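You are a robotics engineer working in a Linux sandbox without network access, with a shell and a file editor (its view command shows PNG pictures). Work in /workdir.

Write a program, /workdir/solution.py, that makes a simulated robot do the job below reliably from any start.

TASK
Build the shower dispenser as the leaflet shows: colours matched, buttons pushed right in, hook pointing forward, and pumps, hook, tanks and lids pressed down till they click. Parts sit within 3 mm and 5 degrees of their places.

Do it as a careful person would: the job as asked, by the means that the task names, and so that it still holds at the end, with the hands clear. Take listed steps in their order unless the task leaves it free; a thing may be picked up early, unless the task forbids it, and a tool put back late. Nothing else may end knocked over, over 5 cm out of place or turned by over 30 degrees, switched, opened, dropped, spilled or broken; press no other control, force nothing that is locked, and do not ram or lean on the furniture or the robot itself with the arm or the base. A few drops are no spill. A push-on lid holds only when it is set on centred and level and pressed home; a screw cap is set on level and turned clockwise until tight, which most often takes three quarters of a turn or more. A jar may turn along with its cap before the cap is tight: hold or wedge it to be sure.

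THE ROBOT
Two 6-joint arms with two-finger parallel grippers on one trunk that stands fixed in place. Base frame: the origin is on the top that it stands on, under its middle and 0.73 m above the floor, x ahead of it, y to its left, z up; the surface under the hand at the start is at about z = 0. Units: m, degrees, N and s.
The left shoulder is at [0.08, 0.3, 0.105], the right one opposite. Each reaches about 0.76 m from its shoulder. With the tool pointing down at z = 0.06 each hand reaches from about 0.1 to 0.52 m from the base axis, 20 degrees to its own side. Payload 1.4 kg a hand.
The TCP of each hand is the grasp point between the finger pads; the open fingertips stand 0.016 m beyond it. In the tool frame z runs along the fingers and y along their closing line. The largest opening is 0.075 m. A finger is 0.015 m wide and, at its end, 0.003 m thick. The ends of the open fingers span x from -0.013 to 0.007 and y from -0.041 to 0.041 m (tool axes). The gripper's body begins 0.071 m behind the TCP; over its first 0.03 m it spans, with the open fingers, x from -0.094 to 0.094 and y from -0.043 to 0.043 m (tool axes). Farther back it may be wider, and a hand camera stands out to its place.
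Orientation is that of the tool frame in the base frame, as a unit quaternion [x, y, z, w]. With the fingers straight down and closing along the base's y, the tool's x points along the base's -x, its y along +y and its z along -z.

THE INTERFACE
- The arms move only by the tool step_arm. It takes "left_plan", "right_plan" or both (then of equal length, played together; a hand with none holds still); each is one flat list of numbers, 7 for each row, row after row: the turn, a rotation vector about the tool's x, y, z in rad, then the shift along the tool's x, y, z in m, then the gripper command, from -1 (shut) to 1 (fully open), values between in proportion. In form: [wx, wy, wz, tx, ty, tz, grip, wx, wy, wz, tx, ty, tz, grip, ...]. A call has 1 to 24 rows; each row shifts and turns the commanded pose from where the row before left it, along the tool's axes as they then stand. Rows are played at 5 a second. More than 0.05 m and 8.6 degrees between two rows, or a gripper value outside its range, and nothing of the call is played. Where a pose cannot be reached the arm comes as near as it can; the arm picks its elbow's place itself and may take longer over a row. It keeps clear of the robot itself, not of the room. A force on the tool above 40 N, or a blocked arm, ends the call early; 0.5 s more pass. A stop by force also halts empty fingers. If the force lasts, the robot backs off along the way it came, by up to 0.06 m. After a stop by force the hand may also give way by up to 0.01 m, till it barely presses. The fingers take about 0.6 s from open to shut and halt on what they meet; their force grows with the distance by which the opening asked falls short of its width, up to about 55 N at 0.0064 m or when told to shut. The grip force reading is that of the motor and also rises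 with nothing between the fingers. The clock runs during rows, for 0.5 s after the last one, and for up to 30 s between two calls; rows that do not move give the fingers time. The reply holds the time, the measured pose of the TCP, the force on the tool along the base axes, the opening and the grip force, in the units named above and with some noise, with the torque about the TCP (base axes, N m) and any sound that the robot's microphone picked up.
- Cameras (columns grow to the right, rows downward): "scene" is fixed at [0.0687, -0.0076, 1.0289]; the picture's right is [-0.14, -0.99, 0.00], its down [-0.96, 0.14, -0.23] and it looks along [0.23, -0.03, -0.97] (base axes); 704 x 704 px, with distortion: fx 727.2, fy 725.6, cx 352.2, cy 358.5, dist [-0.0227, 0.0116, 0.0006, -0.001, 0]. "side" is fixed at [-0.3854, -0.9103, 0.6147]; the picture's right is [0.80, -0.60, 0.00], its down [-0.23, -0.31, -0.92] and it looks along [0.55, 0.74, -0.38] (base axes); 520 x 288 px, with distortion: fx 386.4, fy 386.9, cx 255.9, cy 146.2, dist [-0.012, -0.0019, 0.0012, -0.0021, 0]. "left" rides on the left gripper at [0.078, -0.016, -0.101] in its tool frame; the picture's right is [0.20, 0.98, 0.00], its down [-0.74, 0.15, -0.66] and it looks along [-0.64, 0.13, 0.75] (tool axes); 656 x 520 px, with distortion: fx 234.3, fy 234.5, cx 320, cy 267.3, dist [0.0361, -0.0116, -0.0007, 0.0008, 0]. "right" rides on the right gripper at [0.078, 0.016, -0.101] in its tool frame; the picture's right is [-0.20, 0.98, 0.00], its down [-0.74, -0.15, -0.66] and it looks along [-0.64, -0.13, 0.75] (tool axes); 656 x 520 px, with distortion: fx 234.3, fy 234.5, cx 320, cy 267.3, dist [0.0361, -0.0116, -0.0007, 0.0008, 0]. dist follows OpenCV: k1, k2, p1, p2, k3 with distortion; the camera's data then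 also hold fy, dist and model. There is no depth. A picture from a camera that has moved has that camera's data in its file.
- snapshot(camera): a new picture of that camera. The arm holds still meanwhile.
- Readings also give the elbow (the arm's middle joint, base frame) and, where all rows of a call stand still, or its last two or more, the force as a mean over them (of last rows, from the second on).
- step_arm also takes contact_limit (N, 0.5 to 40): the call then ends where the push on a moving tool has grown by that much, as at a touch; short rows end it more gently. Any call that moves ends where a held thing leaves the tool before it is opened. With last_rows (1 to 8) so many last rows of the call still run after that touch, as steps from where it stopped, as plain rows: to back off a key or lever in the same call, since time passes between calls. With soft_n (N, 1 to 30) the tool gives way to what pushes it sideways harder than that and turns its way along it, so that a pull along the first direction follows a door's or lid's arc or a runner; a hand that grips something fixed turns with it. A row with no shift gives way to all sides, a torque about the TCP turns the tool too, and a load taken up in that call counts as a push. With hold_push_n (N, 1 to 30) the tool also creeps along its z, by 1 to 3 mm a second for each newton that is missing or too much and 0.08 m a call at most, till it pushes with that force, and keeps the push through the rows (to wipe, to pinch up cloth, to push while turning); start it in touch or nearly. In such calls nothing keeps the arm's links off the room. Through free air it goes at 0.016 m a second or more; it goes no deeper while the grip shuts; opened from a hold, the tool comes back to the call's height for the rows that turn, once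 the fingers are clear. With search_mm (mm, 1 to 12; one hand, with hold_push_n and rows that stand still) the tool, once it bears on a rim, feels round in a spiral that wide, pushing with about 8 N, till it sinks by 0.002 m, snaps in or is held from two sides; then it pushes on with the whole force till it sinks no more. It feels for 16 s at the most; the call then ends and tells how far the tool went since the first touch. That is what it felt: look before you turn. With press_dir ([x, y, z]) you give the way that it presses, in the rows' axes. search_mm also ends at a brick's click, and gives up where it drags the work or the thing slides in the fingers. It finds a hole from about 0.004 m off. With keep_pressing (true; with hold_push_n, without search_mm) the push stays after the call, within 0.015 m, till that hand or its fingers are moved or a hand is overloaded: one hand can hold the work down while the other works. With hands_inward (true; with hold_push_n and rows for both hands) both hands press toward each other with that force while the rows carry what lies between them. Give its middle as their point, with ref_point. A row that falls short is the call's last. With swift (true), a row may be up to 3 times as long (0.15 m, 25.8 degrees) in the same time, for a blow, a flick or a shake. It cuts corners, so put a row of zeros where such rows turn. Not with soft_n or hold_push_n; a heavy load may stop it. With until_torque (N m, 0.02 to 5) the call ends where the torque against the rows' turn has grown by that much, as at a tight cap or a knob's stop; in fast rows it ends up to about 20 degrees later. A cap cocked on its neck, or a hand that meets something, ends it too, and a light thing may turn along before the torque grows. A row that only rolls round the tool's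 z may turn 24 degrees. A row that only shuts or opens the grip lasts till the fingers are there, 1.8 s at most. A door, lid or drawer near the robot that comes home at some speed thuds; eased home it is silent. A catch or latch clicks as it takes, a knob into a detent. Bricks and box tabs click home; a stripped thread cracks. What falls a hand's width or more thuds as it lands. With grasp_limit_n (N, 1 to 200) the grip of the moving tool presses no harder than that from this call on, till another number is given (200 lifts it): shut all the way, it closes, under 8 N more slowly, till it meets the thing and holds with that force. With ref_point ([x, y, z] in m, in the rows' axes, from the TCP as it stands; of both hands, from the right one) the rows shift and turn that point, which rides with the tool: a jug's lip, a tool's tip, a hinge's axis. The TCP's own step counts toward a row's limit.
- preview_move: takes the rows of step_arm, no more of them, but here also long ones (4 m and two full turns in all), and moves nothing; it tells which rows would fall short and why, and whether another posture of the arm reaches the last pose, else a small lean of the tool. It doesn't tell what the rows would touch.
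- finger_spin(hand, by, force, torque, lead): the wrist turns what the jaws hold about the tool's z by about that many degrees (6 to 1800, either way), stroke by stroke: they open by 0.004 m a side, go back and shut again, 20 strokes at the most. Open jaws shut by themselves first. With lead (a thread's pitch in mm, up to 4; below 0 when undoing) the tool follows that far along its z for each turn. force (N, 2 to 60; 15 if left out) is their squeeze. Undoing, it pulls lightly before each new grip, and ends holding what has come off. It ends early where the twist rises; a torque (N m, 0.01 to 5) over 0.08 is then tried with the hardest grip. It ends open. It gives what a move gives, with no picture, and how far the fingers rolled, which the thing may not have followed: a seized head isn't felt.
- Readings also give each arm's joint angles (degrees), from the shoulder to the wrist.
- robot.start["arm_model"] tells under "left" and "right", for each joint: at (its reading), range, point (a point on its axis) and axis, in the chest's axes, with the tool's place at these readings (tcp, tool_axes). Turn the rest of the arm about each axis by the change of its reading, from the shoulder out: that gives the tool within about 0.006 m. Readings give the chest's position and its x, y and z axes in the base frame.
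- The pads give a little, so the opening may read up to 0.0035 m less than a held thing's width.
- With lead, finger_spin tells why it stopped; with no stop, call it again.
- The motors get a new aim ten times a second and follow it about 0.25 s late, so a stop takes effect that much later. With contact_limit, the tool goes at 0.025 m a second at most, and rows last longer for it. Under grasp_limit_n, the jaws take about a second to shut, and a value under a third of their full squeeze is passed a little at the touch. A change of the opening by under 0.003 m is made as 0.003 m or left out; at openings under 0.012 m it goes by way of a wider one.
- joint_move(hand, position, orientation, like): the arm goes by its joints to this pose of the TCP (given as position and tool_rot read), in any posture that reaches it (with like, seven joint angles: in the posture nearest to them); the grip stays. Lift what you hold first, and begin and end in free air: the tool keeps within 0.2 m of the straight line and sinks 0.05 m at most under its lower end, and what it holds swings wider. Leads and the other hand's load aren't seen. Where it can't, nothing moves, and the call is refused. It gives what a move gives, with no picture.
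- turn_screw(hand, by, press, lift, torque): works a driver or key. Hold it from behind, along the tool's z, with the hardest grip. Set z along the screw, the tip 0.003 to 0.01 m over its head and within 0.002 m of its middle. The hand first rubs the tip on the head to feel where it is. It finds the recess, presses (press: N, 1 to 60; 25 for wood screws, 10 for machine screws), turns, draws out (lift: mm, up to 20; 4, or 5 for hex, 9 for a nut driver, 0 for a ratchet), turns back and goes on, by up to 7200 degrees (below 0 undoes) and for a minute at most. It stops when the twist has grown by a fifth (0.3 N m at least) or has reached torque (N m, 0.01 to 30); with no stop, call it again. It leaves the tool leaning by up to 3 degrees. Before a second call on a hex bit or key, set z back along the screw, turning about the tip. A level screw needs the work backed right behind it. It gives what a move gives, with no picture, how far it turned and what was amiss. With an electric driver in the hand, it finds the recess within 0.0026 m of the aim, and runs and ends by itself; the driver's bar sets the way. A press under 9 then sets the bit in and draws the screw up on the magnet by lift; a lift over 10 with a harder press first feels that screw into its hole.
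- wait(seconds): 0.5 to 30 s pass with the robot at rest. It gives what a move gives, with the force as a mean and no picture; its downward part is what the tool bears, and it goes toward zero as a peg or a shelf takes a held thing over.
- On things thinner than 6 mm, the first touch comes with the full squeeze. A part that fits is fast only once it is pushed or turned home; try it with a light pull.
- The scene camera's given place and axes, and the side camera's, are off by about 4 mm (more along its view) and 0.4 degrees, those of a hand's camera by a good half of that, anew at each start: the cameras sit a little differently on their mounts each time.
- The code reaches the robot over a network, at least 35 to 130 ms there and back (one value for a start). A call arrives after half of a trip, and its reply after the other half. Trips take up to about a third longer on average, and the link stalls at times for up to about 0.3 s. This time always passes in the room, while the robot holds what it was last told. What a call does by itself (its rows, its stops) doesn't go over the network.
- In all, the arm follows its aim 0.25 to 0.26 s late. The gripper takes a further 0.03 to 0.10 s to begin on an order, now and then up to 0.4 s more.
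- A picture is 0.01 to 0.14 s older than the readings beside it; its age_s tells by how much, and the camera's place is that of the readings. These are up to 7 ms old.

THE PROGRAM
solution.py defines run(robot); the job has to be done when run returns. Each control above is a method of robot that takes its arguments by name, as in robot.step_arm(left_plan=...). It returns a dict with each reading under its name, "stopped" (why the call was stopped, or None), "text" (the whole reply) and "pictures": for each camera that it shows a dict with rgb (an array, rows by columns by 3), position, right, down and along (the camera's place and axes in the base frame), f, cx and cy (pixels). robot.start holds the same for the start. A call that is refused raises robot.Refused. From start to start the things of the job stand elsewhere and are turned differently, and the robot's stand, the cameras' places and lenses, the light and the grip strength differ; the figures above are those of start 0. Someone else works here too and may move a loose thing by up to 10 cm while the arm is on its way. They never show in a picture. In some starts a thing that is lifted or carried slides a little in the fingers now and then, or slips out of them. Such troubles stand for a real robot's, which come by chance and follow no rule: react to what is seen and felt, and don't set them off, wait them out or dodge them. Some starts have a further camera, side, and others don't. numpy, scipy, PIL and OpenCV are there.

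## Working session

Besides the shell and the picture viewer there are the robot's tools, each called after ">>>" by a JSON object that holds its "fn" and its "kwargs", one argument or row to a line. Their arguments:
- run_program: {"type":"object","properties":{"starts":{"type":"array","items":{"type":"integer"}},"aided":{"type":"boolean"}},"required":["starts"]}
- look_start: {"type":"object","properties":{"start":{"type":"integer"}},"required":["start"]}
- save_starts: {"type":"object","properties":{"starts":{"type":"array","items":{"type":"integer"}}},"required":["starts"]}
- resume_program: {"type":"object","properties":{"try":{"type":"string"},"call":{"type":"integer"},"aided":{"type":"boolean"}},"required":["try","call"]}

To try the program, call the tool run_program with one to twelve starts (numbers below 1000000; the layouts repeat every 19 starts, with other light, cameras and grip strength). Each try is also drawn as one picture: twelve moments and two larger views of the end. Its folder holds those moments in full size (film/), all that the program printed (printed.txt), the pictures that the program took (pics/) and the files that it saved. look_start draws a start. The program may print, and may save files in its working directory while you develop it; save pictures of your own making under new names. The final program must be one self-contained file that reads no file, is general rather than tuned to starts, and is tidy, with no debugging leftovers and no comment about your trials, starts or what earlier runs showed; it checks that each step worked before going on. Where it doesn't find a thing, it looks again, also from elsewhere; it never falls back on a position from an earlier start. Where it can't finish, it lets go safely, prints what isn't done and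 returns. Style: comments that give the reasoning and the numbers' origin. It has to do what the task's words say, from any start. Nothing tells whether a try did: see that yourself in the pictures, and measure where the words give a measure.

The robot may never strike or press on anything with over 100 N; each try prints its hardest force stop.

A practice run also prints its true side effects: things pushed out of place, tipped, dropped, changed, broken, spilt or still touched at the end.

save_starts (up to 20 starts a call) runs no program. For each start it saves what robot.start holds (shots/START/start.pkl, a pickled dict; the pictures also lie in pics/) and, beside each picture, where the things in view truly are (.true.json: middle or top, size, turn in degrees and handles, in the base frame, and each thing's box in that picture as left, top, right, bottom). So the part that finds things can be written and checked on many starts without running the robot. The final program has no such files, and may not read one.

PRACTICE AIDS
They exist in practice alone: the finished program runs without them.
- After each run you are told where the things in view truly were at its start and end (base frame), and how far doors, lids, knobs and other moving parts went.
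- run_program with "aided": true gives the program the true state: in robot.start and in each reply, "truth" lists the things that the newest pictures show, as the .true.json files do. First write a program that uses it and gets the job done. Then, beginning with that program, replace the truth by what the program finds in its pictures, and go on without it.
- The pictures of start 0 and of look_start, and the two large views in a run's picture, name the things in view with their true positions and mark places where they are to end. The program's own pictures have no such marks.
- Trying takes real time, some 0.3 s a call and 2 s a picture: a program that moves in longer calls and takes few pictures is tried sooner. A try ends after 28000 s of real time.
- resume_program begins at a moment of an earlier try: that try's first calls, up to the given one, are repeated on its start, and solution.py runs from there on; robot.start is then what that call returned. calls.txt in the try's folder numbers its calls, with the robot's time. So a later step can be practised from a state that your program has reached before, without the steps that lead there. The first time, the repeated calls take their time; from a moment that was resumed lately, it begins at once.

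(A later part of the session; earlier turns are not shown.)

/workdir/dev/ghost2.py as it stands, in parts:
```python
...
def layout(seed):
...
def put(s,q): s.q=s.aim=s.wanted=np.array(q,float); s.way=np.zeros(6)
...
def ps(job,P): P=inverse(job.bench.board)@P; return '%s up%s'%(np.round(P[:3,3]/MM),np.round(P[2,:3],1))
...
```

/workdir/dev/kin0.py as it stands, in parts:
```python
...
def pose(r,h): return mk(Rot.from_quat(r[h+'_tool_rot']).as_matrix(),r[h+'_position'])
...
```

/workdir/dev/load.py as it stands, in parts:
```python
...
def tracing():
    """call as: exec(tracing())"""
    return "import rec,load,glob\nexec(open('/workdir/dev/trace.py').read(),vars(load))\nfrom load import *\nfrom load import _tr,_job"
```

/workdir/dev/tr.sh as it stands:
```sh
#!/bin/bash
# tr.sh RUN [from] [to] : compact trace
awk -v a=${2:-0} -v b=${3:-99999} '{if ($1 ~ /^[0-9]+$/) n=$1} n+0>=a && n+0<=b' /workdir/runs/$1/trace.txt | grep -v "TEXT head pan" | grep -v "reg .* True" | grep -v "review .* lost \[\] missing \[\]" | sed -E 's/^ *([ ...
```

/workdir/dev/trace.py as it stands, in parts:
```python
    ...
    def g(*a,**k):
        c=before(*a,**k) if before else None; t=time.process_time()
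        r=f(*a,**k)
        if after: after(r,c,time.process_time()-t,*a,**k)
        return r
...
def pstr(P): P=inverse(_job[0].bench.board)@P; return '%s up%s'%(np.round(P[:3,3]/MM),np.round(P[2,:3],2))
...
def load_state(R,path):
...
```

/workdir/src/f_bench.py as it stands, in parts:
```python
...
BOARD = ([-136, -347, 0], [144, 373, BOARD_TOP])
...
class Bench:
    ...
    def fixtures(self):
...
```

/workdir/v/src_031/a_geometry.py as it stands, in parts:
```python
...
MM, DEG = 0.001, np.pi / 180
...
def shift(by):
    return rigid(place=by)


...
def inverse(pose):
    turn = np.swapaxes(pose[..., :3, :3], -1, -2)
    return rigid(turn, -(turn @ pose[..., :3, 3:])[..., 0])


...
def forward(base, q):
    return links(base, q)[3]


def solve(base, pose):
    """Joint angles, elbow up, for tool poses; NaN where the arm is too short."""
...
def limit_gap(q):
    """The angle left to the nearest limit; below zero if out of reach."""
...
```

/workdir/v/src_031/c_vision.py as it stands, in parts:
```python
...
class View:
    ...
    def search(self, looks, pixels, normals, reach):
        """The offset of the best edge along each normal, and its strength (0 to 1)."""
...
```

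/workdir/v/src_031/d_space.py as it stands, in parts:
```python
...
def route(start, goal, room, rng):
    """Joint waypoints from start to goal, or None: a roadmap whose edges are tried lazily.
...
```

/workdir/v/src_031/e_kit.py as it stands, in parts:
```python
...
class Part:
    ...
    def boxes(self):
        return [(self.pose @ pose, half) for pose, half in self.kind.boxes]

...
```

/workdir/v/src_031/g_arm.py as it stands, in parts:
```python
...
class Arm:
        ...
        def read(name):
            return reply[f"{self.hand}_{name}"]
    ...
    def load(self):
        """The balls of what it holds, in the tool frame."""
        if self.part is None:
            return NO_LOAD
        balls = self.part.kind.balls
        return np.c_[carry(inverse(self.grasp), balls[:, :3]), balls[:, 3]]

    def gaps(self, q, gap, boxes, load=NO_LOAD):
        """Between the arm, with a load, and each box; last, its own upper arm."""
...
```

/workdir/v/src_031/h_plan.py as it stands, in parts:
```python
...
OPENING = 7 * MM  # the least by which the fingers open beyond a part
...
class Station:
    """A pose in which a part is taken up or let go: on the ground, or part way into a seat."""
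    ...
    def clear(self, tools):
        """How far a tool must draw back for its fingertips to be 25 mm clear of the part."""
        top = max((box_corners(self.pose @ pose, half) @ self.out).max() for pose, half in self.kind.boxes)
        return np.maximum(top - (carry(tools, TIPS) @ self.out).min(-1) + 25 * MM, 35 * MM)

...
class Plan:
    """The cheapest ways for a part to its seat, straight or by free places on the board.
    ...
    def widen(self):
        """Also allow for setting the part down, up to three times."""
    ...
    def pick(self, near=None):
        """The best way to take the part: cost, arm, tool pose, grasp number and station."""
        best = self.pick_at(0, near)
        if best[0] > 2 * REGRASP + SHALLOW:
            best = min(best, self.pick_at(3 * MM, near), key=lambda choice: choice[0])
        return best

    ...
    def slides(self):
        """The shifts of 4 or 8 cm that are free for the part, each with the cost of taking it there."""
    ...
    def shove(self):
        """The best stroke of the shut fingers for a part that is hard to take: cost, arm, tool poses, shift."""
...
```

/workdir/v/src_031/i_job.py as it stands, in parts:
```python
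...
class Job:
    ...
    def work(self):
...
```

```bash
cd /workdir/dev; cat > t91.py <<'E'
from load import *
exec(tracing())
class R0:
    start={}; Refused=KeyError
for f in ('look_375','look_377'):
    job=load_state(R0(),'../runs/032_start1127/st/%s.pkl'%f); arm=job.looker; p=arm.part
    plan=Plan(job.bench,job.arms,p)
    s=plan.goals[0]
    tools=s.pose@p.kind.twins@arm.grasp
    for t in tools:
        if not(abs(t[2,1])<.35 and t[2,2]<.1): continue
        back=np.linspace(0,s.clear(t),4)[:,None]*s.out; path=np.vstack([back,s.lead])
        q=arm.solve(shift(path)@t); g=arm.gaps(q,arm.width+OPENING,s.boxes+arm.neighbour).min(0)
        print(f,'lim',limit_gap(q).min()/DEG,'gaps',g/MM)
        k=g[2:].argmin()+2; print(k,pstr(s.boxes[k][0]),s.boxes[k][1]/MM)
for p in job.bench.parts: print(p.name,p.pose is not None and pstr(p.pose),p.home)
print(job.bench.board)
E
python3 t91.py; cat ../src/d_space.py
```

```text
look_375 lim -10.04971273665157 gaps [ 38.67  26.67 -20.28  -3.65 115.97  22.94 106.68  85.94 104.91 214.02 229.73  16.63  74.47  11.99  83.09 101.11 104.34  80.57  19.82  49.18  87.96 191.39 242.25 365.46 172.45]
2 [ 0.  0. 31.] up[0. 0. 1.] [ 40.5 111.   31. ]
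look_375 lim 28.478557820916127 gaps [ 38.67  26.67   0.5   52.17 116.18  23.95 214.95   0.98  19.74 201.87 217.23  33.9   83.4   31.42  86.75 107.11 112.88  81.46  20.02  67.72  86.72 164.13 212.26 333.67 193.56]
2 [ 0.  0. 31.] up[0. 0. 1.] [ 40.5 111.   31. ]
look_377 lim -11.435652931012408 gaps [ 37.4   25.4  -20.63  -7.39 115.64  22.1  101.99  89.25 108.26 214.05 230.76  15.25  73.55  11.22  82.88 100.92 103.94  79.63  19.23  47.92  87.97 195.91 244.5  369.76 170.8 ]
2 [ 0.  0. 31.] up[0. 0. 1.] [ 40.5 111.   31. ]
look_377 lim 28.990190950863184 gaps [ 37.4   25.4    1.14  54.64 116.13  22.99 217.3   -3.32  15.61 200.58 213.74  35.27  84.39  32.56  86.33 106.88 112.85  81.29  20.14  68.81  85.67 161.65 210.9  332.11 193.17]
7 [-267.  -58.   55.] up[0. 0. 1.] [40. 40. 55.]
pump [ 8. 13. 55.] up[0. 0. 1.] True
pump [ 8. 77. 55.] up[0. 0. 1.] True
pump [  7. -51.  55.] up[0. 0. 1.] True
hook [ -30. -180.   34.] up[0. 0. 1.] False
blue button [-38.  77.  38.] up[0. 0. 1.] True
pink button [-38.  13.  38.] up[0. 0. 1.] True
green button False False
blue tank [  53. -168.   39.] up[-1. -0.  0.] False
pink tank [ -90. -230.   39.] up[-1.  0.  0.] False
green tank [ 89. 148.  39.] up[-1. -0.  0.] False
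blue lid [-29. 342.  21.] up[0. 0. 1.] False
pink lid [  92. -263.   21.] up[-0. -0.  1.] False
green lid [   5. -261.   21.] up[-0.  0.  1.] False
[[ 1.   -0.01  0.    0.27]
 [ 0.01  1.    0.    0.06]
 [ 0.    0.    1.    0.  ]
 [ 0.    0.    0.    1.  ]]


# --------------------------------------------------------------------------
# Room to move: the arm is a set of balls, and everything else a set of boxes.
# --------------------------------------------------------------------------

def hand_balls():
    """Rows of x, y, z, radius in the tool frame, and which finger carries each ball."""
    rows = []
    # A finger is a wedge. Along its slanting back edge the balls lie close together,
    # or a box's edge would pass between them.
    for k, z in enumerate((14.5, 11, 7, 3, -2, -6, -11, -16, -22, -35, -52)):
        radius = np.interp(z, (-52, -11, 14.5), (25, 7.5, 3.3)) / 2
        back = np.interp(z, (-52, -22, 14.5), (-69, -38, -7))
        rows += [(x, side * radius, z, radius, side) for side in (1, -1)
                 for x in np.linspace(back + radius, 6 - radius, 1 if k in (1, 3, 5, 7) else 3)]
    # The rest is padded by 4 mm or more, as the pose is less sure far from the TCP.
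    rows += [(x, y, -80, 21, 0) for x in (-78, -52, -27, -3) for y in (-26, 0, 26)]  # palm
    rows += [(-44, 0, z, 38, 0) for z in (-115, -145, -175)]                         # roll motor
    rows += [(x, 0, -118, 22, 0) for x in (15, 45)]                                  # camera's stalk
    rows = np.array(rows)
    return rows[:, :4] * MM, rows[:, 4]


HAND_BALLS, FINGER_OF_BALL = hand_balls()
FORE_BALLS = np.array([(0, 0, z, 0.045) for z in (0.1, 0.15, 0.2, 0.25)])
WRIST_BALLS = np.array([(x, 0, WRIST, 0.046) for x in (-0.06, -0.025, 0.01, 0.045)])
CAMERA_RADIUS = 26 * MM
NO_LOAD = np.zeros((0, 4))
LEVER = np.array([0.4, 0.4, 0.35, 0.25, 0.2, 0.1])  # about how far a radian moves the hand


def hand_points(gap):
    return HAND_BALLS[:, :3] + np.multiply.outer(np.multiply.outer(gap / 2, FINGER_OF_BALL), Y)


def box(low, high, frame=np.eye(4)):
    """A box, as its middle's pose and half sizes, from two corners in mm."""
    low, high = np.multiply(low, MM), np.multiply(high, MM)
    return frame @ shift((low + high) / 2), (high - low) / 2


def box_gaps(points, radii, boxes):
    """The least gap between sets of balls (... x n x 3) and each box: ... x boxes."""
    flat = np.ascontiguousarray(points.reshape(-1, 3).T, np.float32)
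    back = inverse(np.array([pose for pose, _ in boxes])).astype(np.float32)
    gaps = []
    for frame, (_, half) in zip(back, boxes):
        out = abs(frame[:3, :3] @ flat + frame[:3, 3:]) - half[:, None].astype(np.float32)
        gap = np.sqrt((np.maximum(out, 0) ** 2).sum(0)) + np.minimum(out.max(0), 0)
        gaps.append((gap.reshape(points.shape[:-1]) - radii).min(-1))
    return np.stack(gaps, -1)


def arm_balls(base, q, gap, load=NO_LOAD):
    """Middles and radii of the balls of a hand, its load, its wrist and its forearm."""
    _, fore, wrist, tool = links(base, q)
    groups = [(tool, hand_points(gap)), (tool, load[:, :3]), (wrist, WRIST_BALLS[:, :3]),
              (fore, FORE_BALLS[:, :3])]
    return (np.concatenate([carry(frame, middles) for frame, middles in groups], -2),
            np.concatenate([HAND_BALLS, load, WRIST_BALLS, FORE_BALLS])[:, 3])


def route(start, goal, room, rng):
    """Joint waypoints from start to goal, or None: a roadmap whose edges are tried lazily.

    room(q) gives the gap to each obstacle.
    """
    def far(a, b):
        return length((a - b) * LEVER)

    ends = np.array([start, goal])
    at_ends, least = room(ends), min(limit_gap(ends).min(), 0)
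    at_ends = np.minimum(at_ends, np.maximum(at_ends.min(1, keepdims=True), 10 * MM)) - 2 * MM

    def free(q):
        # 25 mm cover the sag and the corners that the lagging arm cuts. The ends may
        # have less, and from there the room must grow.
        need = (at_ends + 0.12 * far(q[:, None], ends)[..., None]).min(1)
        return (room(q) >= np.minimum(need, 25 * MM)).all(1) & (limit_gap(q) >= least)

    if free(np.linspace(start, goal, int(far(start, goal) / 0.012) + 2)).all():
        return ends
    share = np.clip(rng.uniform(-0.3, 1.3, (500, 1)), 0, 1)
    noise = rng.normal([0, -0.6, -0.3, 0.3, 0, 0], 0.6, (500, 6)) * rng.uniform(0.1, 0.9, (500, 1))
    nodes = np.clip(start + share * (goal - start) + noise, LOWEST + 3 * DEG, HIGHEST - 3 * DEG)
    nodes = np.vstack([ends, nodes[free(nodes)][:120]])
    cost, tried = far(nodes[:, None], nodes) + 0.03, set()
    for _ in range(600):
        before = dijkstra(cost, indices=0, return_predecessors=True)[1]
        chain = [1]
        while chain[0] > 0:
            chain.insert(0, before[chain[0]])
        if chain[0] < 0:
            break
        for a, b in sorted(set(zip(chain, chain[1:])) - tried):
            tried.add((a, b))
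            if not free(np.linspace(nodes[a], nodes[b], int(cost[a, b] / 0.012))).all():
                cost[a, b] = cost[b, a] = np.inf
                break
        else:
            return nodes[chain]
    return None
```

```bash
cd /workdir/dev; sed -n 60,100p ghost2.py; head -c 2500 /tmp/gh/166.txt; echo ......; head -c 2500 /tmp/gh/232.txt; sort -k4 -n -r /tmp/gh1.out | head -5; head -5 /tmp/gh1.out
```

```text
def one(seed):
    job=layout(seed); LOG.clear(); t=time.process_time(); job.rng=np.random.default_rng(seed)
    for p in job.bench.parts: p.tried=collections.Counter()
    for a in job.arms: put(a,a.parked)
    try: job.work(); end='ok'
    except Exception as e: end='FAIL %s'%e
    cnt=lambda k:sum(k in l for l in LOG)
    line='%d %s puts %d aside %d shove %d trouble %d max attempts %d cpu %.0f'%(seed,end,cnt('  put'),cnt('ASIDE'),cnt('SHOVE'),cnt('TROUBLE'),max(p.attempts for p in job.bench.parts),time.process_time()-t)
    os.makedirs('/tmp/gh',exist_ok=True); open('/tmp/gh/%d.txt'%seed,'w').write('\n'.join(LOG+[line])+'\n'); builtins.print(line,flush=True)
if __name__=='__main__':
    seeds=[int(a) for a in sys.argv[2:]] if sys.argv[1]=='s' else range(int(sys.argv[1]),int(sys.argv[2]))
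    builtins.print(len(B),'bases')
    with Pool(2) as P: P.map(one,seeds,1)
pursue pump [ -16. -194.   35.] up[-0.  0.  1.] 1.0
  put pump right seat
pursue pump [103. -71.  24.] up[-1. -0.  0.] 3.7
  put pump right stage [-100.    0.   24.] up[-1.  0.  0.]
  put pump right seat
pursue pump [ 143. -152.   24.] up[-1.  0. -0.] 4.3
  put pump left stage [-100.   90.   24.] up[-1.  0.  0.]
  put pump right seat
pursue blue button [  -3. -327.   23.] up[-0.  0.  1.] 3.4
  put blue button right seat
TROUBLE the right arm finds no free way 
TROUBLE the right arm finds no free way 
TROUBLE the right arm finds no free way 
TROUBLE the right arm finds no free way 
TROUBLE the right arm finds no free way 
TROUBLE the right arm finds no free way 
TROUBLE the right arm finds no free way 
TROUBLE the right arm finds no free way 
TROUBLE the right arm finds no free way 
TROUBLE the right arm finds no free way 
TROUBLE the right arm finds no free way 
TROUBLE the right arm finds no free way 
TROUBLE the right arm finds no free way 
TROUBLE the right arm finds no free way 
TROUBLE the right arm finds no free way 
TROUBLE the right arm finds no free way 
TROUBLE the right arm finds no free way 
TROUBLE the right arm finds no free way 
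TROUBLE the right arm finds no free way 
TROUBLE the right arm finds no free way 
TROUBLE the right arm finds no free way 
TROUBLE the right arm finds no free way 
TROUBLE the right arm finds no free way 
TROUBLE the right arm finds no free way 
TROUBLE the right arm finds no free way 
TROUBLE the right arm finds no free way 
TROUBLE the right arm finds no free way 
TROUBLE the right arm finds no free way 
TROUBLE the right arm finds no free way 
TROUBLE the right arm finds no free way 
TROUBLE the right arm finds no free way 
166 FAIL there were too many setbacks puts 6 aside 0 shove 0 trouble 31 max attempts 32 cpu 38
......
pursue pump [  5. 167.  24.] up[-1.  0. -0.] 3.5
  put pump left stage [-100.    0.   24.] up[-1.  0.  0.]
  put pump right seat
pursue pump [244. 358.  12.] up[-1. -0.  0.] 4.3
  put pump left stage [-100.    0.   24.] up[-1.  0.  0.]
  put pump left seat
TROUBLE the pump is not seen where it seemed to be 
pursue pump [ 157. -167.   12.] up[-1.  0.  0.] inf
  put blue tank right ASIDE [ -50. -260.   39.] up[-1.  0.  0.]
TROUBLE the pump is not seen where it seemed to be 
pursue pump [ 157. -167.   12.] up[-1.  0.  0.] inf
TROUBLE there is no way to take the pump 
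TROUBLE the pump is not seen where it seemed to be 
pursue pump [ 157. -167.   12.] up[-1.  0.  0.] inf
TROUBLE there is no way to take the pump 
TROUBLE the pump is not seen where it seemed to be 
pursue pump [ 157. -167.   12.] up[-1.  0.  0.] inf
TROUBLE there is no way to take the pump 
TROUBLE the pump is not seen where it seemed to be 
pursue pump [ 157. -167.   12.] up[-1.  0.  0.] inf
TROUBLE there is no way to take the pump 
TROUBLE the pump is not seen where it seemed to be 
pursue pump [ 157. -167.   12.] up[-1.  0.  0.] inf
TROUBLE there is no way to take the pump 
TROUBLE the pump is not seen where it seemed to be 
pursue pump [ 157. -167.   12.] up[-1.  0.  0.] inf
TROUBLE there is no way to take the pump 
TROUBLE the pump is not seen where it seemed to be 
pursue pump [ 157. -167.   12.] up[-1.  0.  0.] inf
TROUBLE there is no way to take the pump 
TROUBLE the pump is not seen where it seemed to be 
pursue pump [ 157. -167.   12.] up[-1.  0.  0.] inf
TROUBLE there is no way to take the pump 
TROUBLE the pump is not seen where it seemed to be 
pursue pump [ 157. -167.   12.] up[-1.  0.  0.] inf
TROUBLE there is no way to take the pump 
TROUBLE the pump is not seen where it seemed to be 
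pursue pump [ 157. -167.   12.] up[-1.  0.  0.] inf
TROUBLE there is no way to take the pump 
TROUBLE the pump is not seen where it seemed to be 
pursue pump [ 157. -167.   12.] up[-1.  0.  0.] inf
TROUBLE there is no way to take the pump 
TROUBLE the pump is not seen where it seemed to be 
232 FAIL the pump does not go home puts 5 aside 1 shove 0 trouble 24 max attempts 25 cpu 84
121 ok puts 25 aside 3 shove 0 trouble 0 max attempts 4 cpu 51
218 ok puts 24 aside 0 shove 0 trouble 0 max attempts 3 cpu 45
205 ok puts 24 aside 0 shove 0 trouble 0 max attempts 3 cpu 38
172 ok puts 24 aside 2 shove 0 trouble 0 max attempts 3 cpu 34
264 ok puts 23 aside 0 shove 0 trouble 0 max attempts 3 cpu 32
19 bases
101 ok puts 21 aside 0 shove 0 trouble 0 max attempts 3 cpu 35
102 ok puts 22 aside 2 shove 0 trouble 1 max attempts 4 cpu 39
103 ok puts 21 aside 1 shove 0 trouble 0 max attempts 4 cpu 30
104 ok puts 21 aside 0 shove 0 trouble 0 max attempts 3 cpu 31
```

```bash
cd /workdir/dev; export OMP_NUM_THREADS=1 OPENBLAS_NUM_THREADS=1; cat > t92.py <<'E'
import sys; sys.argv=['x']
exec(open('ghost2.py').read().split("if __name__")[0])
class Stop(BaseException): pass
job=layout(166); job.rng=np.random.default_rng(166)
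for p in job.bench.parts: p.tried=collections.Counter()
for a in job.arms: put(a,a.parked)
mv=Job.move
def move(s,arm,goal,extra=()):
    try: return mv(s,arm,goal,extra)
    except Trouble:
        boxes=s.boxes(arm); 
        for nm,q in (('start',arm.wanted),('goal',goal)):
            g=arm.gaps(q,arm.opening,boxes,arm.load()); k=g.argsort()[:4]
            print(nm,q/DEG,limit_gap(q)/DEG,[(int(i),round(float(g[i]/MM),1),ps(s,boxes[i][0]) if i<len(boxes) else 'own') for i in k], ps(s,forward(arm.base,q+arm.offset)))
        raise Stop
Job.move=move
try: job.work()
except Stop: pass
for p in job.bench.parts: print(p.name,ps(job,p.pose))
job=layout(232)
for p in job.bench.parts: print(p.name,ps(job,p.pose),np.round((inverse(job.bench.board)@p.pose)[:3,2],2))
print(job.bench.board[:3,3],BOARD); 
for b in job.bench.fixtures(): print(ps(job,b[0]),b[1]/MM)
E
python3 t92.py
```

```text
start [ 99.77  45.    66.19  79.1   47.8  107.43] 8.901754543456132 [(9, 17.7, '[-422.  -60.  397.] up[0.4 0.  0.9]'), (30, 18.5, '[-209.  234.  238.] up[0.2 0.  1. ]'), (0, 23.2, '[-74. -62. -25.] up[0. 0. 1.]'), (10, 30.6, '[-213.  239.   26.] up[0. 0. 1.]')] [-181.   77.   44.] up[-0.8 -0.  -0.6]
goal [91.73 32.02 91.63 34.89 45.58 15.49] 32.418430744443135 [(7, 6.6, '[-274.  -61.   22.] up[0. 0. 1.]'), (8, 13.9, '[-274.  -61.   55.] up[0. 0. 1.]'), (1, 17.1, '[ 4. 13.  6.] up[0. 0. 1.]'), (30, 20.6, '[-209.  234.  238.] up[0.2 0.  1. ]')] [-104.   69.   43.] up[-0.5 -0.6 -0.6]
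pump [ 8. 77. 55.] up[0. 0. 1.]
pump [  8. -51.  55.] up[0. 0. 1.]
pump [ 8. 13. 55.] up[0. 0. 1.]
hook [ -48. -241.   20.] up[ 0. -1.  0.]
blue button [-41.  77.  38.] up[-0. -0.  1.]
pink button [-13. 193.  23.] up[0. 0. 1.]
green button [-133.  344.   23.] up[0. 0. 1.]
blue tank [  85. -185.   39.] up[-1.  0.  0.]
pink tank [ 85. 290.  60.] up[ 0. -0.  1.]
green tank [108. 105.  39.] up[-1. -0.  0.]
blue lid [ 32. 364.  21.] up[0. 0. 1.]
pink lid [ 125. -312.   21.] up[0. 0. 1.]
green lid [  29. -280.   21.] up[-0.  0.  1.]
pump [  5. 167.  24.] up[-1.  0. -0.] [ 0.81  0.59 -0.  ]
pump [ 157. -167.   12.] up[-1.  0.  0.] [-0.39 -0.92  0.  ]
pump [244. 358.  12.] up[-1. -0.  0.] [-0.29 -0.96  0.  ]
hook [ -93. -180.   20.] up[ 0. -1. -0.] [ 0.96  0.29 -0.  ]
blue button [  -9. -383.   11.] up[0. 0. 1.] [0. 0. 1.]
pink button [-73. 171.  23.] up[ 0. -0.  1.] [0. 0. 1.]
green button [-98. 289.  23.] up[0. 0. 1.] [-0.  0.  1.]
blue tank [  64. -190.   39.] up[-1. -0.  0.] [-0.29 -0.96  0.  ]
pink tank [186. 307.  27.] up[-1.  0.  0.] [ 0.64 -0.77  0.  ]
green tank [109. 190.  39.] up[-1.  0.  0.] [ 0.12 -0.99  0.  ]
blue lid [-19. 316.  21.] up[ 0. -0.  1.] [-0. -0.  1.]
pink lid [ 134. -311.   21.] up[0. 0. 1.] [ 0. -0.  1.]
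green lid [  33. -332.   21.] up[0. 0. 1.] [0. 0. 1.]
[0.31 0.01 0.  ] ([-136, -347, 0], [144, 373, 12])
[ 0.  0. 31.] up[0. 0. 1.] [ 40.5 111.   31. ]
[39. 11. 51.] up[0. 0. 1.] [ 2. 96. 51.]
[  1. 105.  10.] up[0. 0. 1.] [52.5 17.  10. ]
[   1. -105.   10.] up[0. 0. 1.] [52.5 17.  10. ]
[318.  14.  96.] up[-0.5  0.   0.9] [ 77.5 210.  152. ]
[-310.  -12.   22.] up[0. 0. 1.] [50.  50.  22.5]
[-310.  -12.   55.] up[0. 0. 1.] [40. 40. 55.]
[-458.  -11.  397.] up[0.4 0.  0.9] [ 30.  30. 350.]
[-249.  288.   26.] up[0. 0. 1.] [ 42. 112.  26.]
[-249.  288.   50.] up[0. 0. 1.] [38. 38. 50.]
[-251. -312.   26.] up[0. 0. 1.] [ 42. 112.  26.]
[-251. -312.   50.] up[0. 0. 1.] [38. 38. 50.]
```

```bash
cd /workdir/dev; export OMP_NUM_THREADS=1 OPENBLAS_NUM_THREADS=1; cat > t92.py <<'E'
import sys; sys.argv=['x']
exec(open('ghost2.py').read().split("if __name__")[0])
class Stop(BaseException): pass
job=layout(166); job.rng=np.random.default_rng(166)
for p in job.bench.parts: p.tried=collections.Counter()
for a in job.arms: put(a,a.parked)
mv=Job.move
def move(s,arm,goal,extra=()):
    try: return mv(s,arm,goal,extra)
    except Trouble:
        boxes=s.boxes(arm); room=lambda q: arm.gaps(q, arm.opening, boxes, arm.load())
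        for nm,a,b in (('out',arm.wanted,arm.parked),('in',arm.parked,goal),('both',arm.wanted,goal)):
            t=time.time(); print(nm,[None if (w:=route(a,b,room,s.rng)) is None else len(w) for _ in range(8)],time.time()-t)
        pickle.dump((arm.wanted,goal,boxes,arm.opening,arm.errors),open('/tmp/r166.pkl','wb'))
        raise Stop
Job.move=move
try: job.work()
except Stop: pass
E
python3 t92.py; grep -h "TROUBLE" /tmp/gh/*.txt | sed 's/ *$//' | sort | uniq -c | sort -rn | head -20; grep -l "no free way" /tmp/gh/*.txt | wc -l;  grep -c "no free way" ../runs/0[23]*/trace.txt | grep -v ":0"
```

```text
out [None, None, None, None, None, None, None, None] 2.34140682220459
in [3, 3, 3, 3, 3, 3, 3, 3] 1.4578814506530762
both [None, None, None, None, None, None, None, None] 1.743598461151123
     31 TROUBLE the right arm finds no free way
     24 TROUBLE the pump is not seen where it seemed to be
     11 TROUBLE there is no way to take the pump
      5 TROUBLE the blue button is not seen where it seemed to be
      2 TROUBLE the green button is not seen where it seemed to be
      1 TROUBLE the hook is not seen where it seemed to be
1
```

```bash
cd /workdir/dev; export OMP_NUM_THREADS=1 OPENBLAS_NUM_THREADS=1; cat > t93.py <<'E'
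import sys; sys.argv=['x']
exec(open('ghost2.py').read().split("if __name__")[0])
job=layout(166); arm=job.arms[1]; a,goal,boxes,op,arm.errors=pickle.load(open('/tmp/r166.pkl','rb'))
import inspect
src=open('../src/d_space.py').read(); src=src[src.index('def route'):]
room=lambda q: arm.gaps(q, op, boxes)
def test(name,s,**k):
    d=dict(vars(load)); exec(s,d); t=time.time()
    print(name,[None if (w:=d['route'](a,goal,room,job.rng,**k)) is None else len(w) for _ in range(10)],'%.1f'%(time.time()-t))
for m in (20,15,12):
    test('margin %d'%m,src.replace('25 * MM)).all','%d * MM)).all'%m))
test('slope .06',src.replace('0.12 * far','0.06 * far'))
test('slope .03',src.replace('0.12 * far','0.03 * far'))
test('local',src.replace("rng.uniform(0.1, 0.9, (500, 1))","rng.uniform(0.15, 0.95, (500, 1))**2"))
test('local3',src.replace("rng.uniform(0.1, 0.9, (500, 1))","rng.uniform(0.2, 0.95, (500, 1))**3"))
E
python3 t93.py
```

```text
margin 20 [None, None, None, 5, 5, None, 5, None, None, 6] 2.7
margin 15 [4, 4, 4, 4, 5, 4, 4, 5, 4, 5] 1.3
margin 12 [4, 4, 4, 4, 4, 4, 4, 5, 4, 4] 1.0
slope .06 [None, 5, 5, 4, 5, 5, 5, 6, 5, 5] 2.4
slope .03 [4, 5, 4, 4, 4, 5, 3, 4, 4, 5] 1.1
local [None, None, None, None, None, None, None, None, None, None] 8.8
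local3 [None, None, None, None, None, None, None, None, None, None] 12.3
```

```bash
cd /workdir/dev; export OMP_NUM_THREADS=1 OPENBLAS_NUM_THREADS=1; cat > t94.py <<'E'
import sys; sys.argv=['x']
exec(open('ghost2.py').read().split("if __name__")[0])
job=layout(232); b=job.bench
for a in job.arms: put(a,a.parked)
part=b.parts[1]; print(ps(job,part.pose), part.pose[:3,3])
for o in b.parts:
    if o is not part: o.pose=None if o.name in('blue tank',) else o.pose
plan=Plan(b,job.arms,part); print(plan.pick()[0]); plan.widen()
for c,by in sorted(plan.slides(),key=lambda s:s[0]): print(round(c,1),by/MM)
print(plan.shove()[0])
here=Station(part.kind,part.pose,plan.boxes)
for arm in job.arms[1:]:
    tools=(here.pose@part.kind.twins@part.kind.grasps[:,None]); some=(abs(tools[...,2,1])<.35)&(tools[...,2,2]<.1); W=np.broadcast_to(part.kind.widths[:,None],some.shape)[some]; tools=tools[some]
    q=arm.solve(tools); ok=limit_gap(q)>2*DEG; g=arm.gaps(q[ok],W[ok]+OPENING,here.boxes)
    print(len(tools),ok.sum()); k=np.argsort(-g.min(1))[:8]
    for i in k: print(W[ok][i],np.round(np.arccos(-tools[ok][i][2,2])/DEG),g[i].argmin(),np.round(g[i][:8]/MM,1))
E
python3 t94.py
```

```text
[ 157. -167.   12.] up[-1.  0.  0.] [ 0.47 -0.15  0.01]
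inf
inf
192 48
0.046 20.0 1 [  4.4  -1.8   7.1   5.7  42.    2.3 310.4 324.8]
0.046 15.0 1 [  4.7  -2.3  18.4  12.2  52.3   0.3 317.3 331.7]
0.024 33.0 1 [ -0.2  -3.3 109.4 121.8  93.9  -2.1 357.4 377.2]
0.046 25.0 2 [  4.2  -1.4  -4.2   0.2  31.6   2.4 304.4 319.1]
0.024 15.0 1 [  1.4  -4.3  65.5  54.1  71.1   2.4 298.7 315.7]
0.024 40.0 1 [  3.9  -4.4  92.7  99.6  88.7   1.7 327.7 340.2]
0.024 18.0 1 [  0.5  -4.8  66.2  52.5  71.9   1.9 299.  319.2]
0.024 30.0 1 [  4.1  -4.8  91.2  96.   88.3   1.7 328.2 342. ]
```

```bash
cd /workdir; n=$(grep -n "push green lid" runs/032_start1142/trace.txt | head -1 | awk '{print $2}'); echo $n; bash dev/tr.sh 032_start1142 $((n-14)) $((n+85)) | grep -v "settle\|glide" | cut -c1-170 | head -80
```

```text
593
579 hand 0.79/49 [0.01 0.02 -0.02 0.05 0.01 -0.02] gap 53.0
579 true [9 -50 171] tilt 3 yaw 90.0, est-true [1.1 -0.4 -1.6]
579 gate [-0.09 0.02 0.01 1.06 0.35 0.38]
582 hand 0.80/49 [0.01 0.01 -0.00 -0.02 -0.00 -0.00] gap 53.0
582 true [8 -48 167] tilt 3 yaw 90.0, est-true [1.8 -0 -1.5]
582 sink False [2.27 3.01 3.52]
587 hand 0.80/49 [0.00 0.03 0.02 -0.04 -0.01 0.03] gap 53.0
587 true [5 -50 170] tilt 3 yaw 90.0, est-true [0.9 0.1 -1.2]
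587 gate [-0.15 0.15 -0.08 -0.11 0.06 -0.18]
589 bear 4 [-1.77 -0.43 0.61] F [-1.8 -3.3 0.8] lag 2.0
591 hand 0.79/49 [0.01 -0.04 -0.03 0.09 0.03 -0.09] gap 53.0
591 true [4 -50 165] tilt 4 yaw 90.0, est-true [1.1 -0.3 -1.4]
591 sink True [-2.37 0.65 1.62]
592 fingers 61.0 -> 61.1 0.0
593 ADVANCE ['pink lid', 'green lid']
593 push green lid right cost 2.2 lean 20
595 measure 2.9 0.87/62 [0.54 5.61 -0.03 -2.49 0.62 2.88] true [4 -50 164] tilt 7 yaw 90.0, est-true [1 -0.4 -1.1]
600 bear 10 [-0.82 -0.89 2.18] F [-2.1 -2 5.3] lag 3.7
601 bear 18 [-1.24 -1.36 0.88] F [0.4 0.4 17.5] lag 6.0
602 bear 25 [-2.8 -3.17 -2.22] F [1 0.5 24.1] lag 7.5
603 bear 31 [-3.06 -2.53 -6.02] F [2.1 2.2 29.9] lag 9.0
604 bear 37 [-3.19 -2.81 -6.83] F [-0.6 1.1 36.2] lag 10.3
605 TEXT stopped in row 2 (right hand): the force on the tool passed its limit at 40 N (the readings are from after the stop); the commanded pose is now the measured one
608 TROUBLE the right arm was stopped (stopped in row 2 (right hand): the force on the tool passed its limit at 40 N (the readings are from after the stop); the commanded
608 ADVANCE ['pink lid', 'green lid']
608 push green lid right cost 2.4 lean 20
610 measure 1.5 0.78/54 [0.77 4.24 0.27 -0.48 0.65 1.48] true [5 -50 163] tilt 7 yaw 90.0, est-true [2 -0.3 -1.5]
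613 bear 10 [-0.81 -0.39 2.47] F [-2.5 -1.5 6.4] lag 2.8
614 bear 18 [-1.35 -0.44 1.36] F [1.5 0.5 19] lag 4.7
615 bear 25 [-2.93 -1.98 -2.7] F [2.1 0.9 25.3] lag 6.1
616 bear 31 [-2.4 -2.58 -5.7] F [1.7 1.5 30.6] lag 7.6
617 TEXT stopped in row 4 (right hand): the force on the tool passed its limit at 40 N (the readings are from after the stop); the commanded pose is now the measured one
620 TROUBLE the right arm was stopped (stopped in row 4 (right hand): the force on the tool passed its limit at 40 N (the readings are from after the stop); the commanded
620 ADVANCE ['pink lid', 'green lid']
620 push green lid right cost 3.1 lean 25
622 measure 1.2 0.79/63 [-0.25 4.45 -0.27 -0.65 0.19 1.24] true [5 -50 163] tilt 7 yaw 90.0, est-true [1.9 -0.8 -1.8]
625 bear 10 [0.52 -1.03 1.96] F [-4 -4.1 4.6] lag 3.1
626 bear 18 [-0.88 -1.14 1.01] F [-0.2 0.4 17] lag 4.6
627 bear 25 [-1.64 -2.81 -4.09] F [1.5 -0.1 22.4] lag 5.7
628 bear 31 [-1.15 -3.25 -6.16] F [1.8 3.4 31.7] lag 7.5
629 TEXT stopped in row 5 (right hand): the force on the tool passed its limit at 40 N (the readings are from after the stop); the commanded pose is now the measured one
632 TROUBLE the right arm was stopped (stopped in row 5 (right hand): the force on the tool passed its limit at 40 N (the readings are from after the stop); the commanded
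632 ADVANCE ['pink lid', 'green lid']
632 push green lid right cost 3.2 lean 20
634 measure 3.9 0.94/63 [0.48 5.03 -0.26 -1.56 0.31 3.85] true [6 -50 164] tilt 6 yaw 90.0, est-true [-0.1 -0.7 -0.1]
637 bear 10 [-1.2 1.17 2.78] F [-0.9 -1.7 7.9] lag 2.9
638 bear 18 [-1.77 0.33 1.58] F [1.6 1.3 18.8] lag 4.7
639 bear 25 [-2.72 -1.08 -2.71] F [1 1.6 23.4] lag 6.2
640 TEXT heard: snap
640 bear 31 [-3.39 -1.27 -8.71] F [1.8 1 29.6] lag 7.5
642 HOME green lid true [7 -51 160] tilt 0 yaw 90.0, est-true [0.5 0 0]
642 ADVANCE ['pink lid']
645 pick pink lid [94 -287 21] up[-0 -0 1] cost 2.9 right lean 30 w54 true [94 -287 21] tilt 0 yaw -90.0, est-true [0.4 -0.4 -0.2]
645 pick pink lid [94 -287 21] up[-0 -0 1] cost 2.9 right lean 30 w54 true [94 -287 21] tilt 0 yaw -90.0, est-true [0.4 -0.4 -0.2]
648 pick pink lid [94 -287 21] up[-0 0 1] cost 2.3 right lean 30 w54 true [94 -287 21] tilt 0 yaw -90.0, est-true [0.1 -0.1 -0.2]
651 fingers 0.0 -> 53.0 55.1
653 hand 0.76/51 [-0.05 -2.12 0.09 1.17 0.07 0.80] gap 53.0
653 true [94 -287 60] tilt 0 yaw -90.0, est-true [0.3 0.3 -1]
653 place SEAT4 [7 13 162] up[0 0 1] lean 28
656 hand 0.80/50 [0.06 -0.38 0.08 0.05 -0.05 0.07] gap 53.0
656 true [5 12 185] tilt 3 yaw -90.0, est-true [0.8 -0.3 -0.4]
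658 hand 0.82/51 [-0.38 -0.06 0.04 -0.19 0.11 0.25] gap 53.0
658 true [7 13 168] tilt 3 yaw -90.0, est-true [0.7 -0.2 -1.3]
658 gate [-0.08 0.32 0.20 0.18 -0.21 -2.29]
661 hand 0.95/35 [0.09 1.81 -0.08 -0.50 -0.02 -0.49] gap 53.0
661 true [7 14 162] tilt 3 yaw -90.0, est-true [0.3 -0.5 -0.1]
661 sink True [-0.19 0.53 -0.07]
662 fingers 61.0 -> 61.1 0.0
663 ADVANCE ['pink lid']
663 push pink lid left cost 2.5 lean 20
668 measure 3.0 0.90/67 [1.11 -1.47 0.06 -0.31 1.10 2.96] true [7 13 161] tilt 0 yaw -90.0, est-true [0.2 1.1 2]
671 bear 10 [0.08 0.18 0.38] F [-0.1 -0.5 7.9] lag 2.6
672 TEXT heard: snap
672 bear 18 [-0.97 0.95 -2.06] F [-1.4 1.3 15] lag 4.7
674 HOME pink lid true [7 13 160] tilt 0 yaw -90.0, est-true [0.5 -0 0]
677 look_at [-60 13 50]
```

```bash
cd /workdir; cat > dev/t95.py <<'E'
import glob,re,numpy as np
rows=[]
for f in sorted(glob.glob('/workdir/runs/02[5789]*/trace.txt')+glob.glob('/workdir/runs/03*/trace.txt')):
    cur=None; n={}
    L=open(f).read().split('\n')
    for i,l in enumerate(L):
        m=re.search(r' push (\w+ lid)',l)
        if m: cur=m.group(1); n[cur]=n.get(cur,0)+1
        elif ' push ' in l: cur=None
        m=re.search(r'measure (\S+) (\S+)/(\d+) \[(.*?)\] (.*)',l)
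        if m and cur:
            v=[float(x) for x in m.group(4).split()]; t=re.search(r'tilt (\S+)',m.group(5))
            home=False; F=[]
            for k in L[i+1:]:
                if 'HOME' in k: home=True
                if 'ADVANCE' in k: break
                b=re.search(r'bear (\d+) \[(.*?)\]',k)
                if b: F.append((int(b.group(1)),float(b.group(2).split()[2])))
            rows.append((f.split('/')[3],cur,n[cur],float(m.group(1)),np.hypot(v[0],v[1]),np.hypot(v[3],v[4]),t and t.group(1),home,F[:1],F[-1:])); cur=None
print(len(rows),'first-push home',sum(r[7] for r in rows if r[2]==1),'of',sum(r[2]==1 for r in rows))
t=np.array([r[4] for r in rows if r[7] and r[2]==1]); print('tilt seen when home at first push',np.percentile(t,[50,90,97,100]))
for r in rows:
    if not r[7] or r[2]>1 or r[4]>3: print(*[('%.1f'%a if isinstance(a,float) else a) for a in r])
E
python3 dev/t95.py
```

```text
182 first-push home 173 of 176
tilt seen when home at first push [0.67357256 1.39908791 2.02621726 2.76235407]
027_start1009 green lid 1 4.2 2.5 1.2 6 False [(10, 1.96)] [(31, -6.24)]
027_start1009 green lid 2 0.8 0.2 0.1 0 True [(10, 0.79)] [(18, -1.23)]
029_start1114 blue lid 1 2.9 5.7 1.8 13 False [(10, 2.92)] [(31, -5.32)]
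029_start1114 blue lid 2 2.5 5.1 1.3 13 False [(10, 2.28)] [(49, -6.69)]
029_start1114 blue lid 3 2.5 4.6 1.4 13 True [(10, 2.84)] [(49, -6.44)]
032_start1142 green lid 1 2.9 5.6 2.6 7 False [(10, 2.18)] [(37, -6.83)]
032_start1142 green lid 2 1.5 4.3 0.8 7 False [(10, 2.47)] [(31, -5.7)]
032_start1142 green lid 3 1.2 4.5 0.7 7 False [(10, 1.96)] [(31, -6.16)]
032_start1142 green lid 4 3.9 5.1 1.6 6 True [(10, 2.78)] [(31, -8.71)]
```

```bash
cd /workdir/dev; ls; cat build.py; grep -l load_state x*.py; cat x5.py; cat x11.py; cat rec.py
```

```text
__pycache__
bodyt.py
build.py
cal1.pkl
cal14.pkl
cal6.pkl
cam0.py
cams.pkl
cams2.pkl
cams3.pkl
coll.pkl
collp.pkl
colours.pkl
det.py
fit0.py
ghost.py
ghost2.py
hands.py
hands2.py
hands3.py
hands_button.pkl
hands_hook.pkl
hands_lid.pkl
hands_pump.pkl
hands_tank.pkl
hookv.pkl
hshow.py
hue.pkl
kin0.py
lids.pkl
lint.py
load.py
looks.py
mkhands.py
mklids.py
mkscenes.py
mkseats.py
mont.py
mounts.pkl
moved.py
pm.py
rec.py
replay.py
rob1.py
scenes.pkl
scenes.py
seats.pkl
seats.py
slides.py
stats.py
sub.py
t1.py
t10.py
t11.py
t12.py
t13.py
t14.py
t15.py
t16.py
t17.py
t18.py
t19.py
t2.py
t20.py
t21.py
t22.py
t23.py
t24.py
t25.py
t26.py
t27.py
t28.py
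t29.py
t3.py
t30.py
t31.py
t32.py
t33.py
t34.py
t35.py
t36.py
t37.py
t38.py
t39.py
t4.py
t40.py
t41.py
t42.py
t43.py
t44.py
t45.py
t46.py
t47.py
t48.py
t49.py
t5.py
t50.py
t51.py
t52.py
t53.py
t54.py
t55.py
t56.py
t57.py
t58.py
t59.py
t5b.py
t6.py
t60.py
t61.py
t62.py
t63.py
t64.py
t65.py
t66.py
t67.py
t68.py
t69.py
t7.py
t70.py
t71.py
t72.py
t73.py
t74.py
t75.py
t76.py
t77.py
t78.py
t79.py
t8.py
t80.py
t81.py
t82.py
t83.py
t84.py
t85.py
t86.py
t87.py
t88.py
t89.py
t9.py
t90.py
t91.py
t92.py
t93.py
t94.py
t95.py
tr.sh
trace.py
x1.py
x10.py
x11.py
x12.py
x2.py
x3.py
x4.py
x5.py
x6.py
x7.py
x8.py
x9.py
import glob,sys
src=''.join(open(f).read() for f in sorted(glob.glob('/workdir/src/*.py')))
if len(sys.argv)>1: src+='\n\nimport sys; sys.path.insert(0,"/workdir/dev")\n'+open('/workdir/dev/trace.py').read()+'\n'+open('/workdir/dev/'+sys.argv[1]).read()
else: src=''.join(l for l in src.splitlines(True) if '#DEV' not in l)
open('/workdir/solution.py','w').write(src); print(len(src.splitlines()),'lines')
x3.py
x4.py
class Cap(BaseException): pass
def _cap(s,*a):
    if s.robot.time>2900: raise Cap()
wrap(Job,'attempt',before=_cap)
def run(robot):
    R=Rec(robot); _tr[:]=[open('trace.txt','w'),R]; job=_job[0]=Job(R); t0=time.time()
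    T('START',time.strftime('%H:%M:%S'))
    try: job.work(); T('DONE')
    except BaseException: T(traceback.format_exc()); print('failed',traceback.format_exc().splitlines()[-1])
    try: job.finish(); job.picture('scene')
    except BaseException: T(traceback.format_exc())
    T('END real %.0f cpu %.0f'%(time.time()-t0,time.process_time()))
exec(open('/workdir/dev/x5.py').read().replace('2900','2400'))
# dev only: put tanks in askew
_skews=[4.3,-2.8,2.8,0,0,0,0,0,0,0,0,0,0,0,0,0,0,0,0,0]
def _insert(s,arm,st,_old=Job.insert):
    b=[t for t in s.robot.start['truth'] if t['name']=='blue push button']
    keep=b and any(abs(np.array(b[0]['centre'][:2])-c).max()<0.004 for c in ([0.274,-0.345],[0.187,-0.495]))
    if arm.part.kind is TANK and not keep and int(s.robot.start['pictures']['scene']['rgb'].sum())%3==0 and _skews:
        a=_skews.pop(0); T('SKEW',a); st.pose=st.pose@about(Z,a*DEG)
    return _old(s,arm,st)
Job.insert=_insert
"""dev wrapper: records every call, and can replay them."""
import pickle,cv2,numpy as np,os,time
def pack(r):
    r=dict(r)
    if 'pictures' in r: r['pictures']={c:dict(p,rgb=cv2.imencode('.png',p['rgb'],[cv2.IMWRITE_PNG_COMPRESSION,1])[1]) for c,p in r['pictures'].items()}
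    return r
def unpack(r):
    r=dict(r)
    if 'pictures' in r: r['pictures']={c:dict(p,rgb=cv2.imdecode(p['rgb'],1)) for c,p in r['pictures'].items()}
    return r
class Rec:
    def __init__(s,robot,n0=0):
        s.robot=robot; s.start=robot.start; s.Refused=robot.Refused; s.f=open('log.pkl','wb'); s.n=n0; s.last=robot.start; s.truth=robot.start.get('truth'); s.time=0; s.k_=0
        s.put(('start',{'n0':n0},pack(robot.start)))
    def put(s,x):
        if s.f.tell()>25e6: s.k=getattr(s,'k_',0)+1; s.k_=s.k; s.f.close(); s.f=open('log%d.pkl'%s.k,'wb')
        pickle.dump(x,s.f); s.f.flush()
    def __getattr__(s,name):
        if name.startswith('__'): raise AttributeError(name)
        def call(**k):
            r=getattr(s.robot,name)(**k); s.n+=1; s.put((name,k,pack(r)))
            if 'left_position' in r: s.last=r; s.time=r['time']
            if r.get('truth'): s.truth=r['truth']
            return r
        return call
def load_log(d):
    L=[]
    for k in range(99):
        p=os.path.join(d,'log%s.pkl'%(k or ''))
        if not os.path.exists(p): break
        f=open(p,'rb')
        while True:
            try: L.append(pickle.load(f))
            except Exception: break
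    return L
class End(BaseException): pass
class Replay:
    class Refused(Exception): pass
    def __init__(s,d,n=0,stop=None):
        s.L=load_log(d); s.start=unpack(s.L[0][2]); s.n0=s.L[0][1].get('n0',0); s.n=s.n0; s.stop=stop or len(s.L)-1+s.n0; s.last=s.start; s.truth=s.start.get('truth'); s.time=0
    def __getattr__(s,name):
        if name.startswith('__'): raise AttributeError(name)
        def call(**k):
            if s.n>=s.stop: raise End('end')
            s.n+=1; nm,kk,r=s.L[s.n-s.n0]
            if nm!=name or set(k)!=set(kk): raise End(f'call {s.n} differs: {nm} {list(kk)} vs {name} {list(k)}')
            if 'left_position' in r: s.last=r; s.time=r['time']
            if r.get('truth'): s.truth=r['truth']
            return unpack(r)
        return call
```

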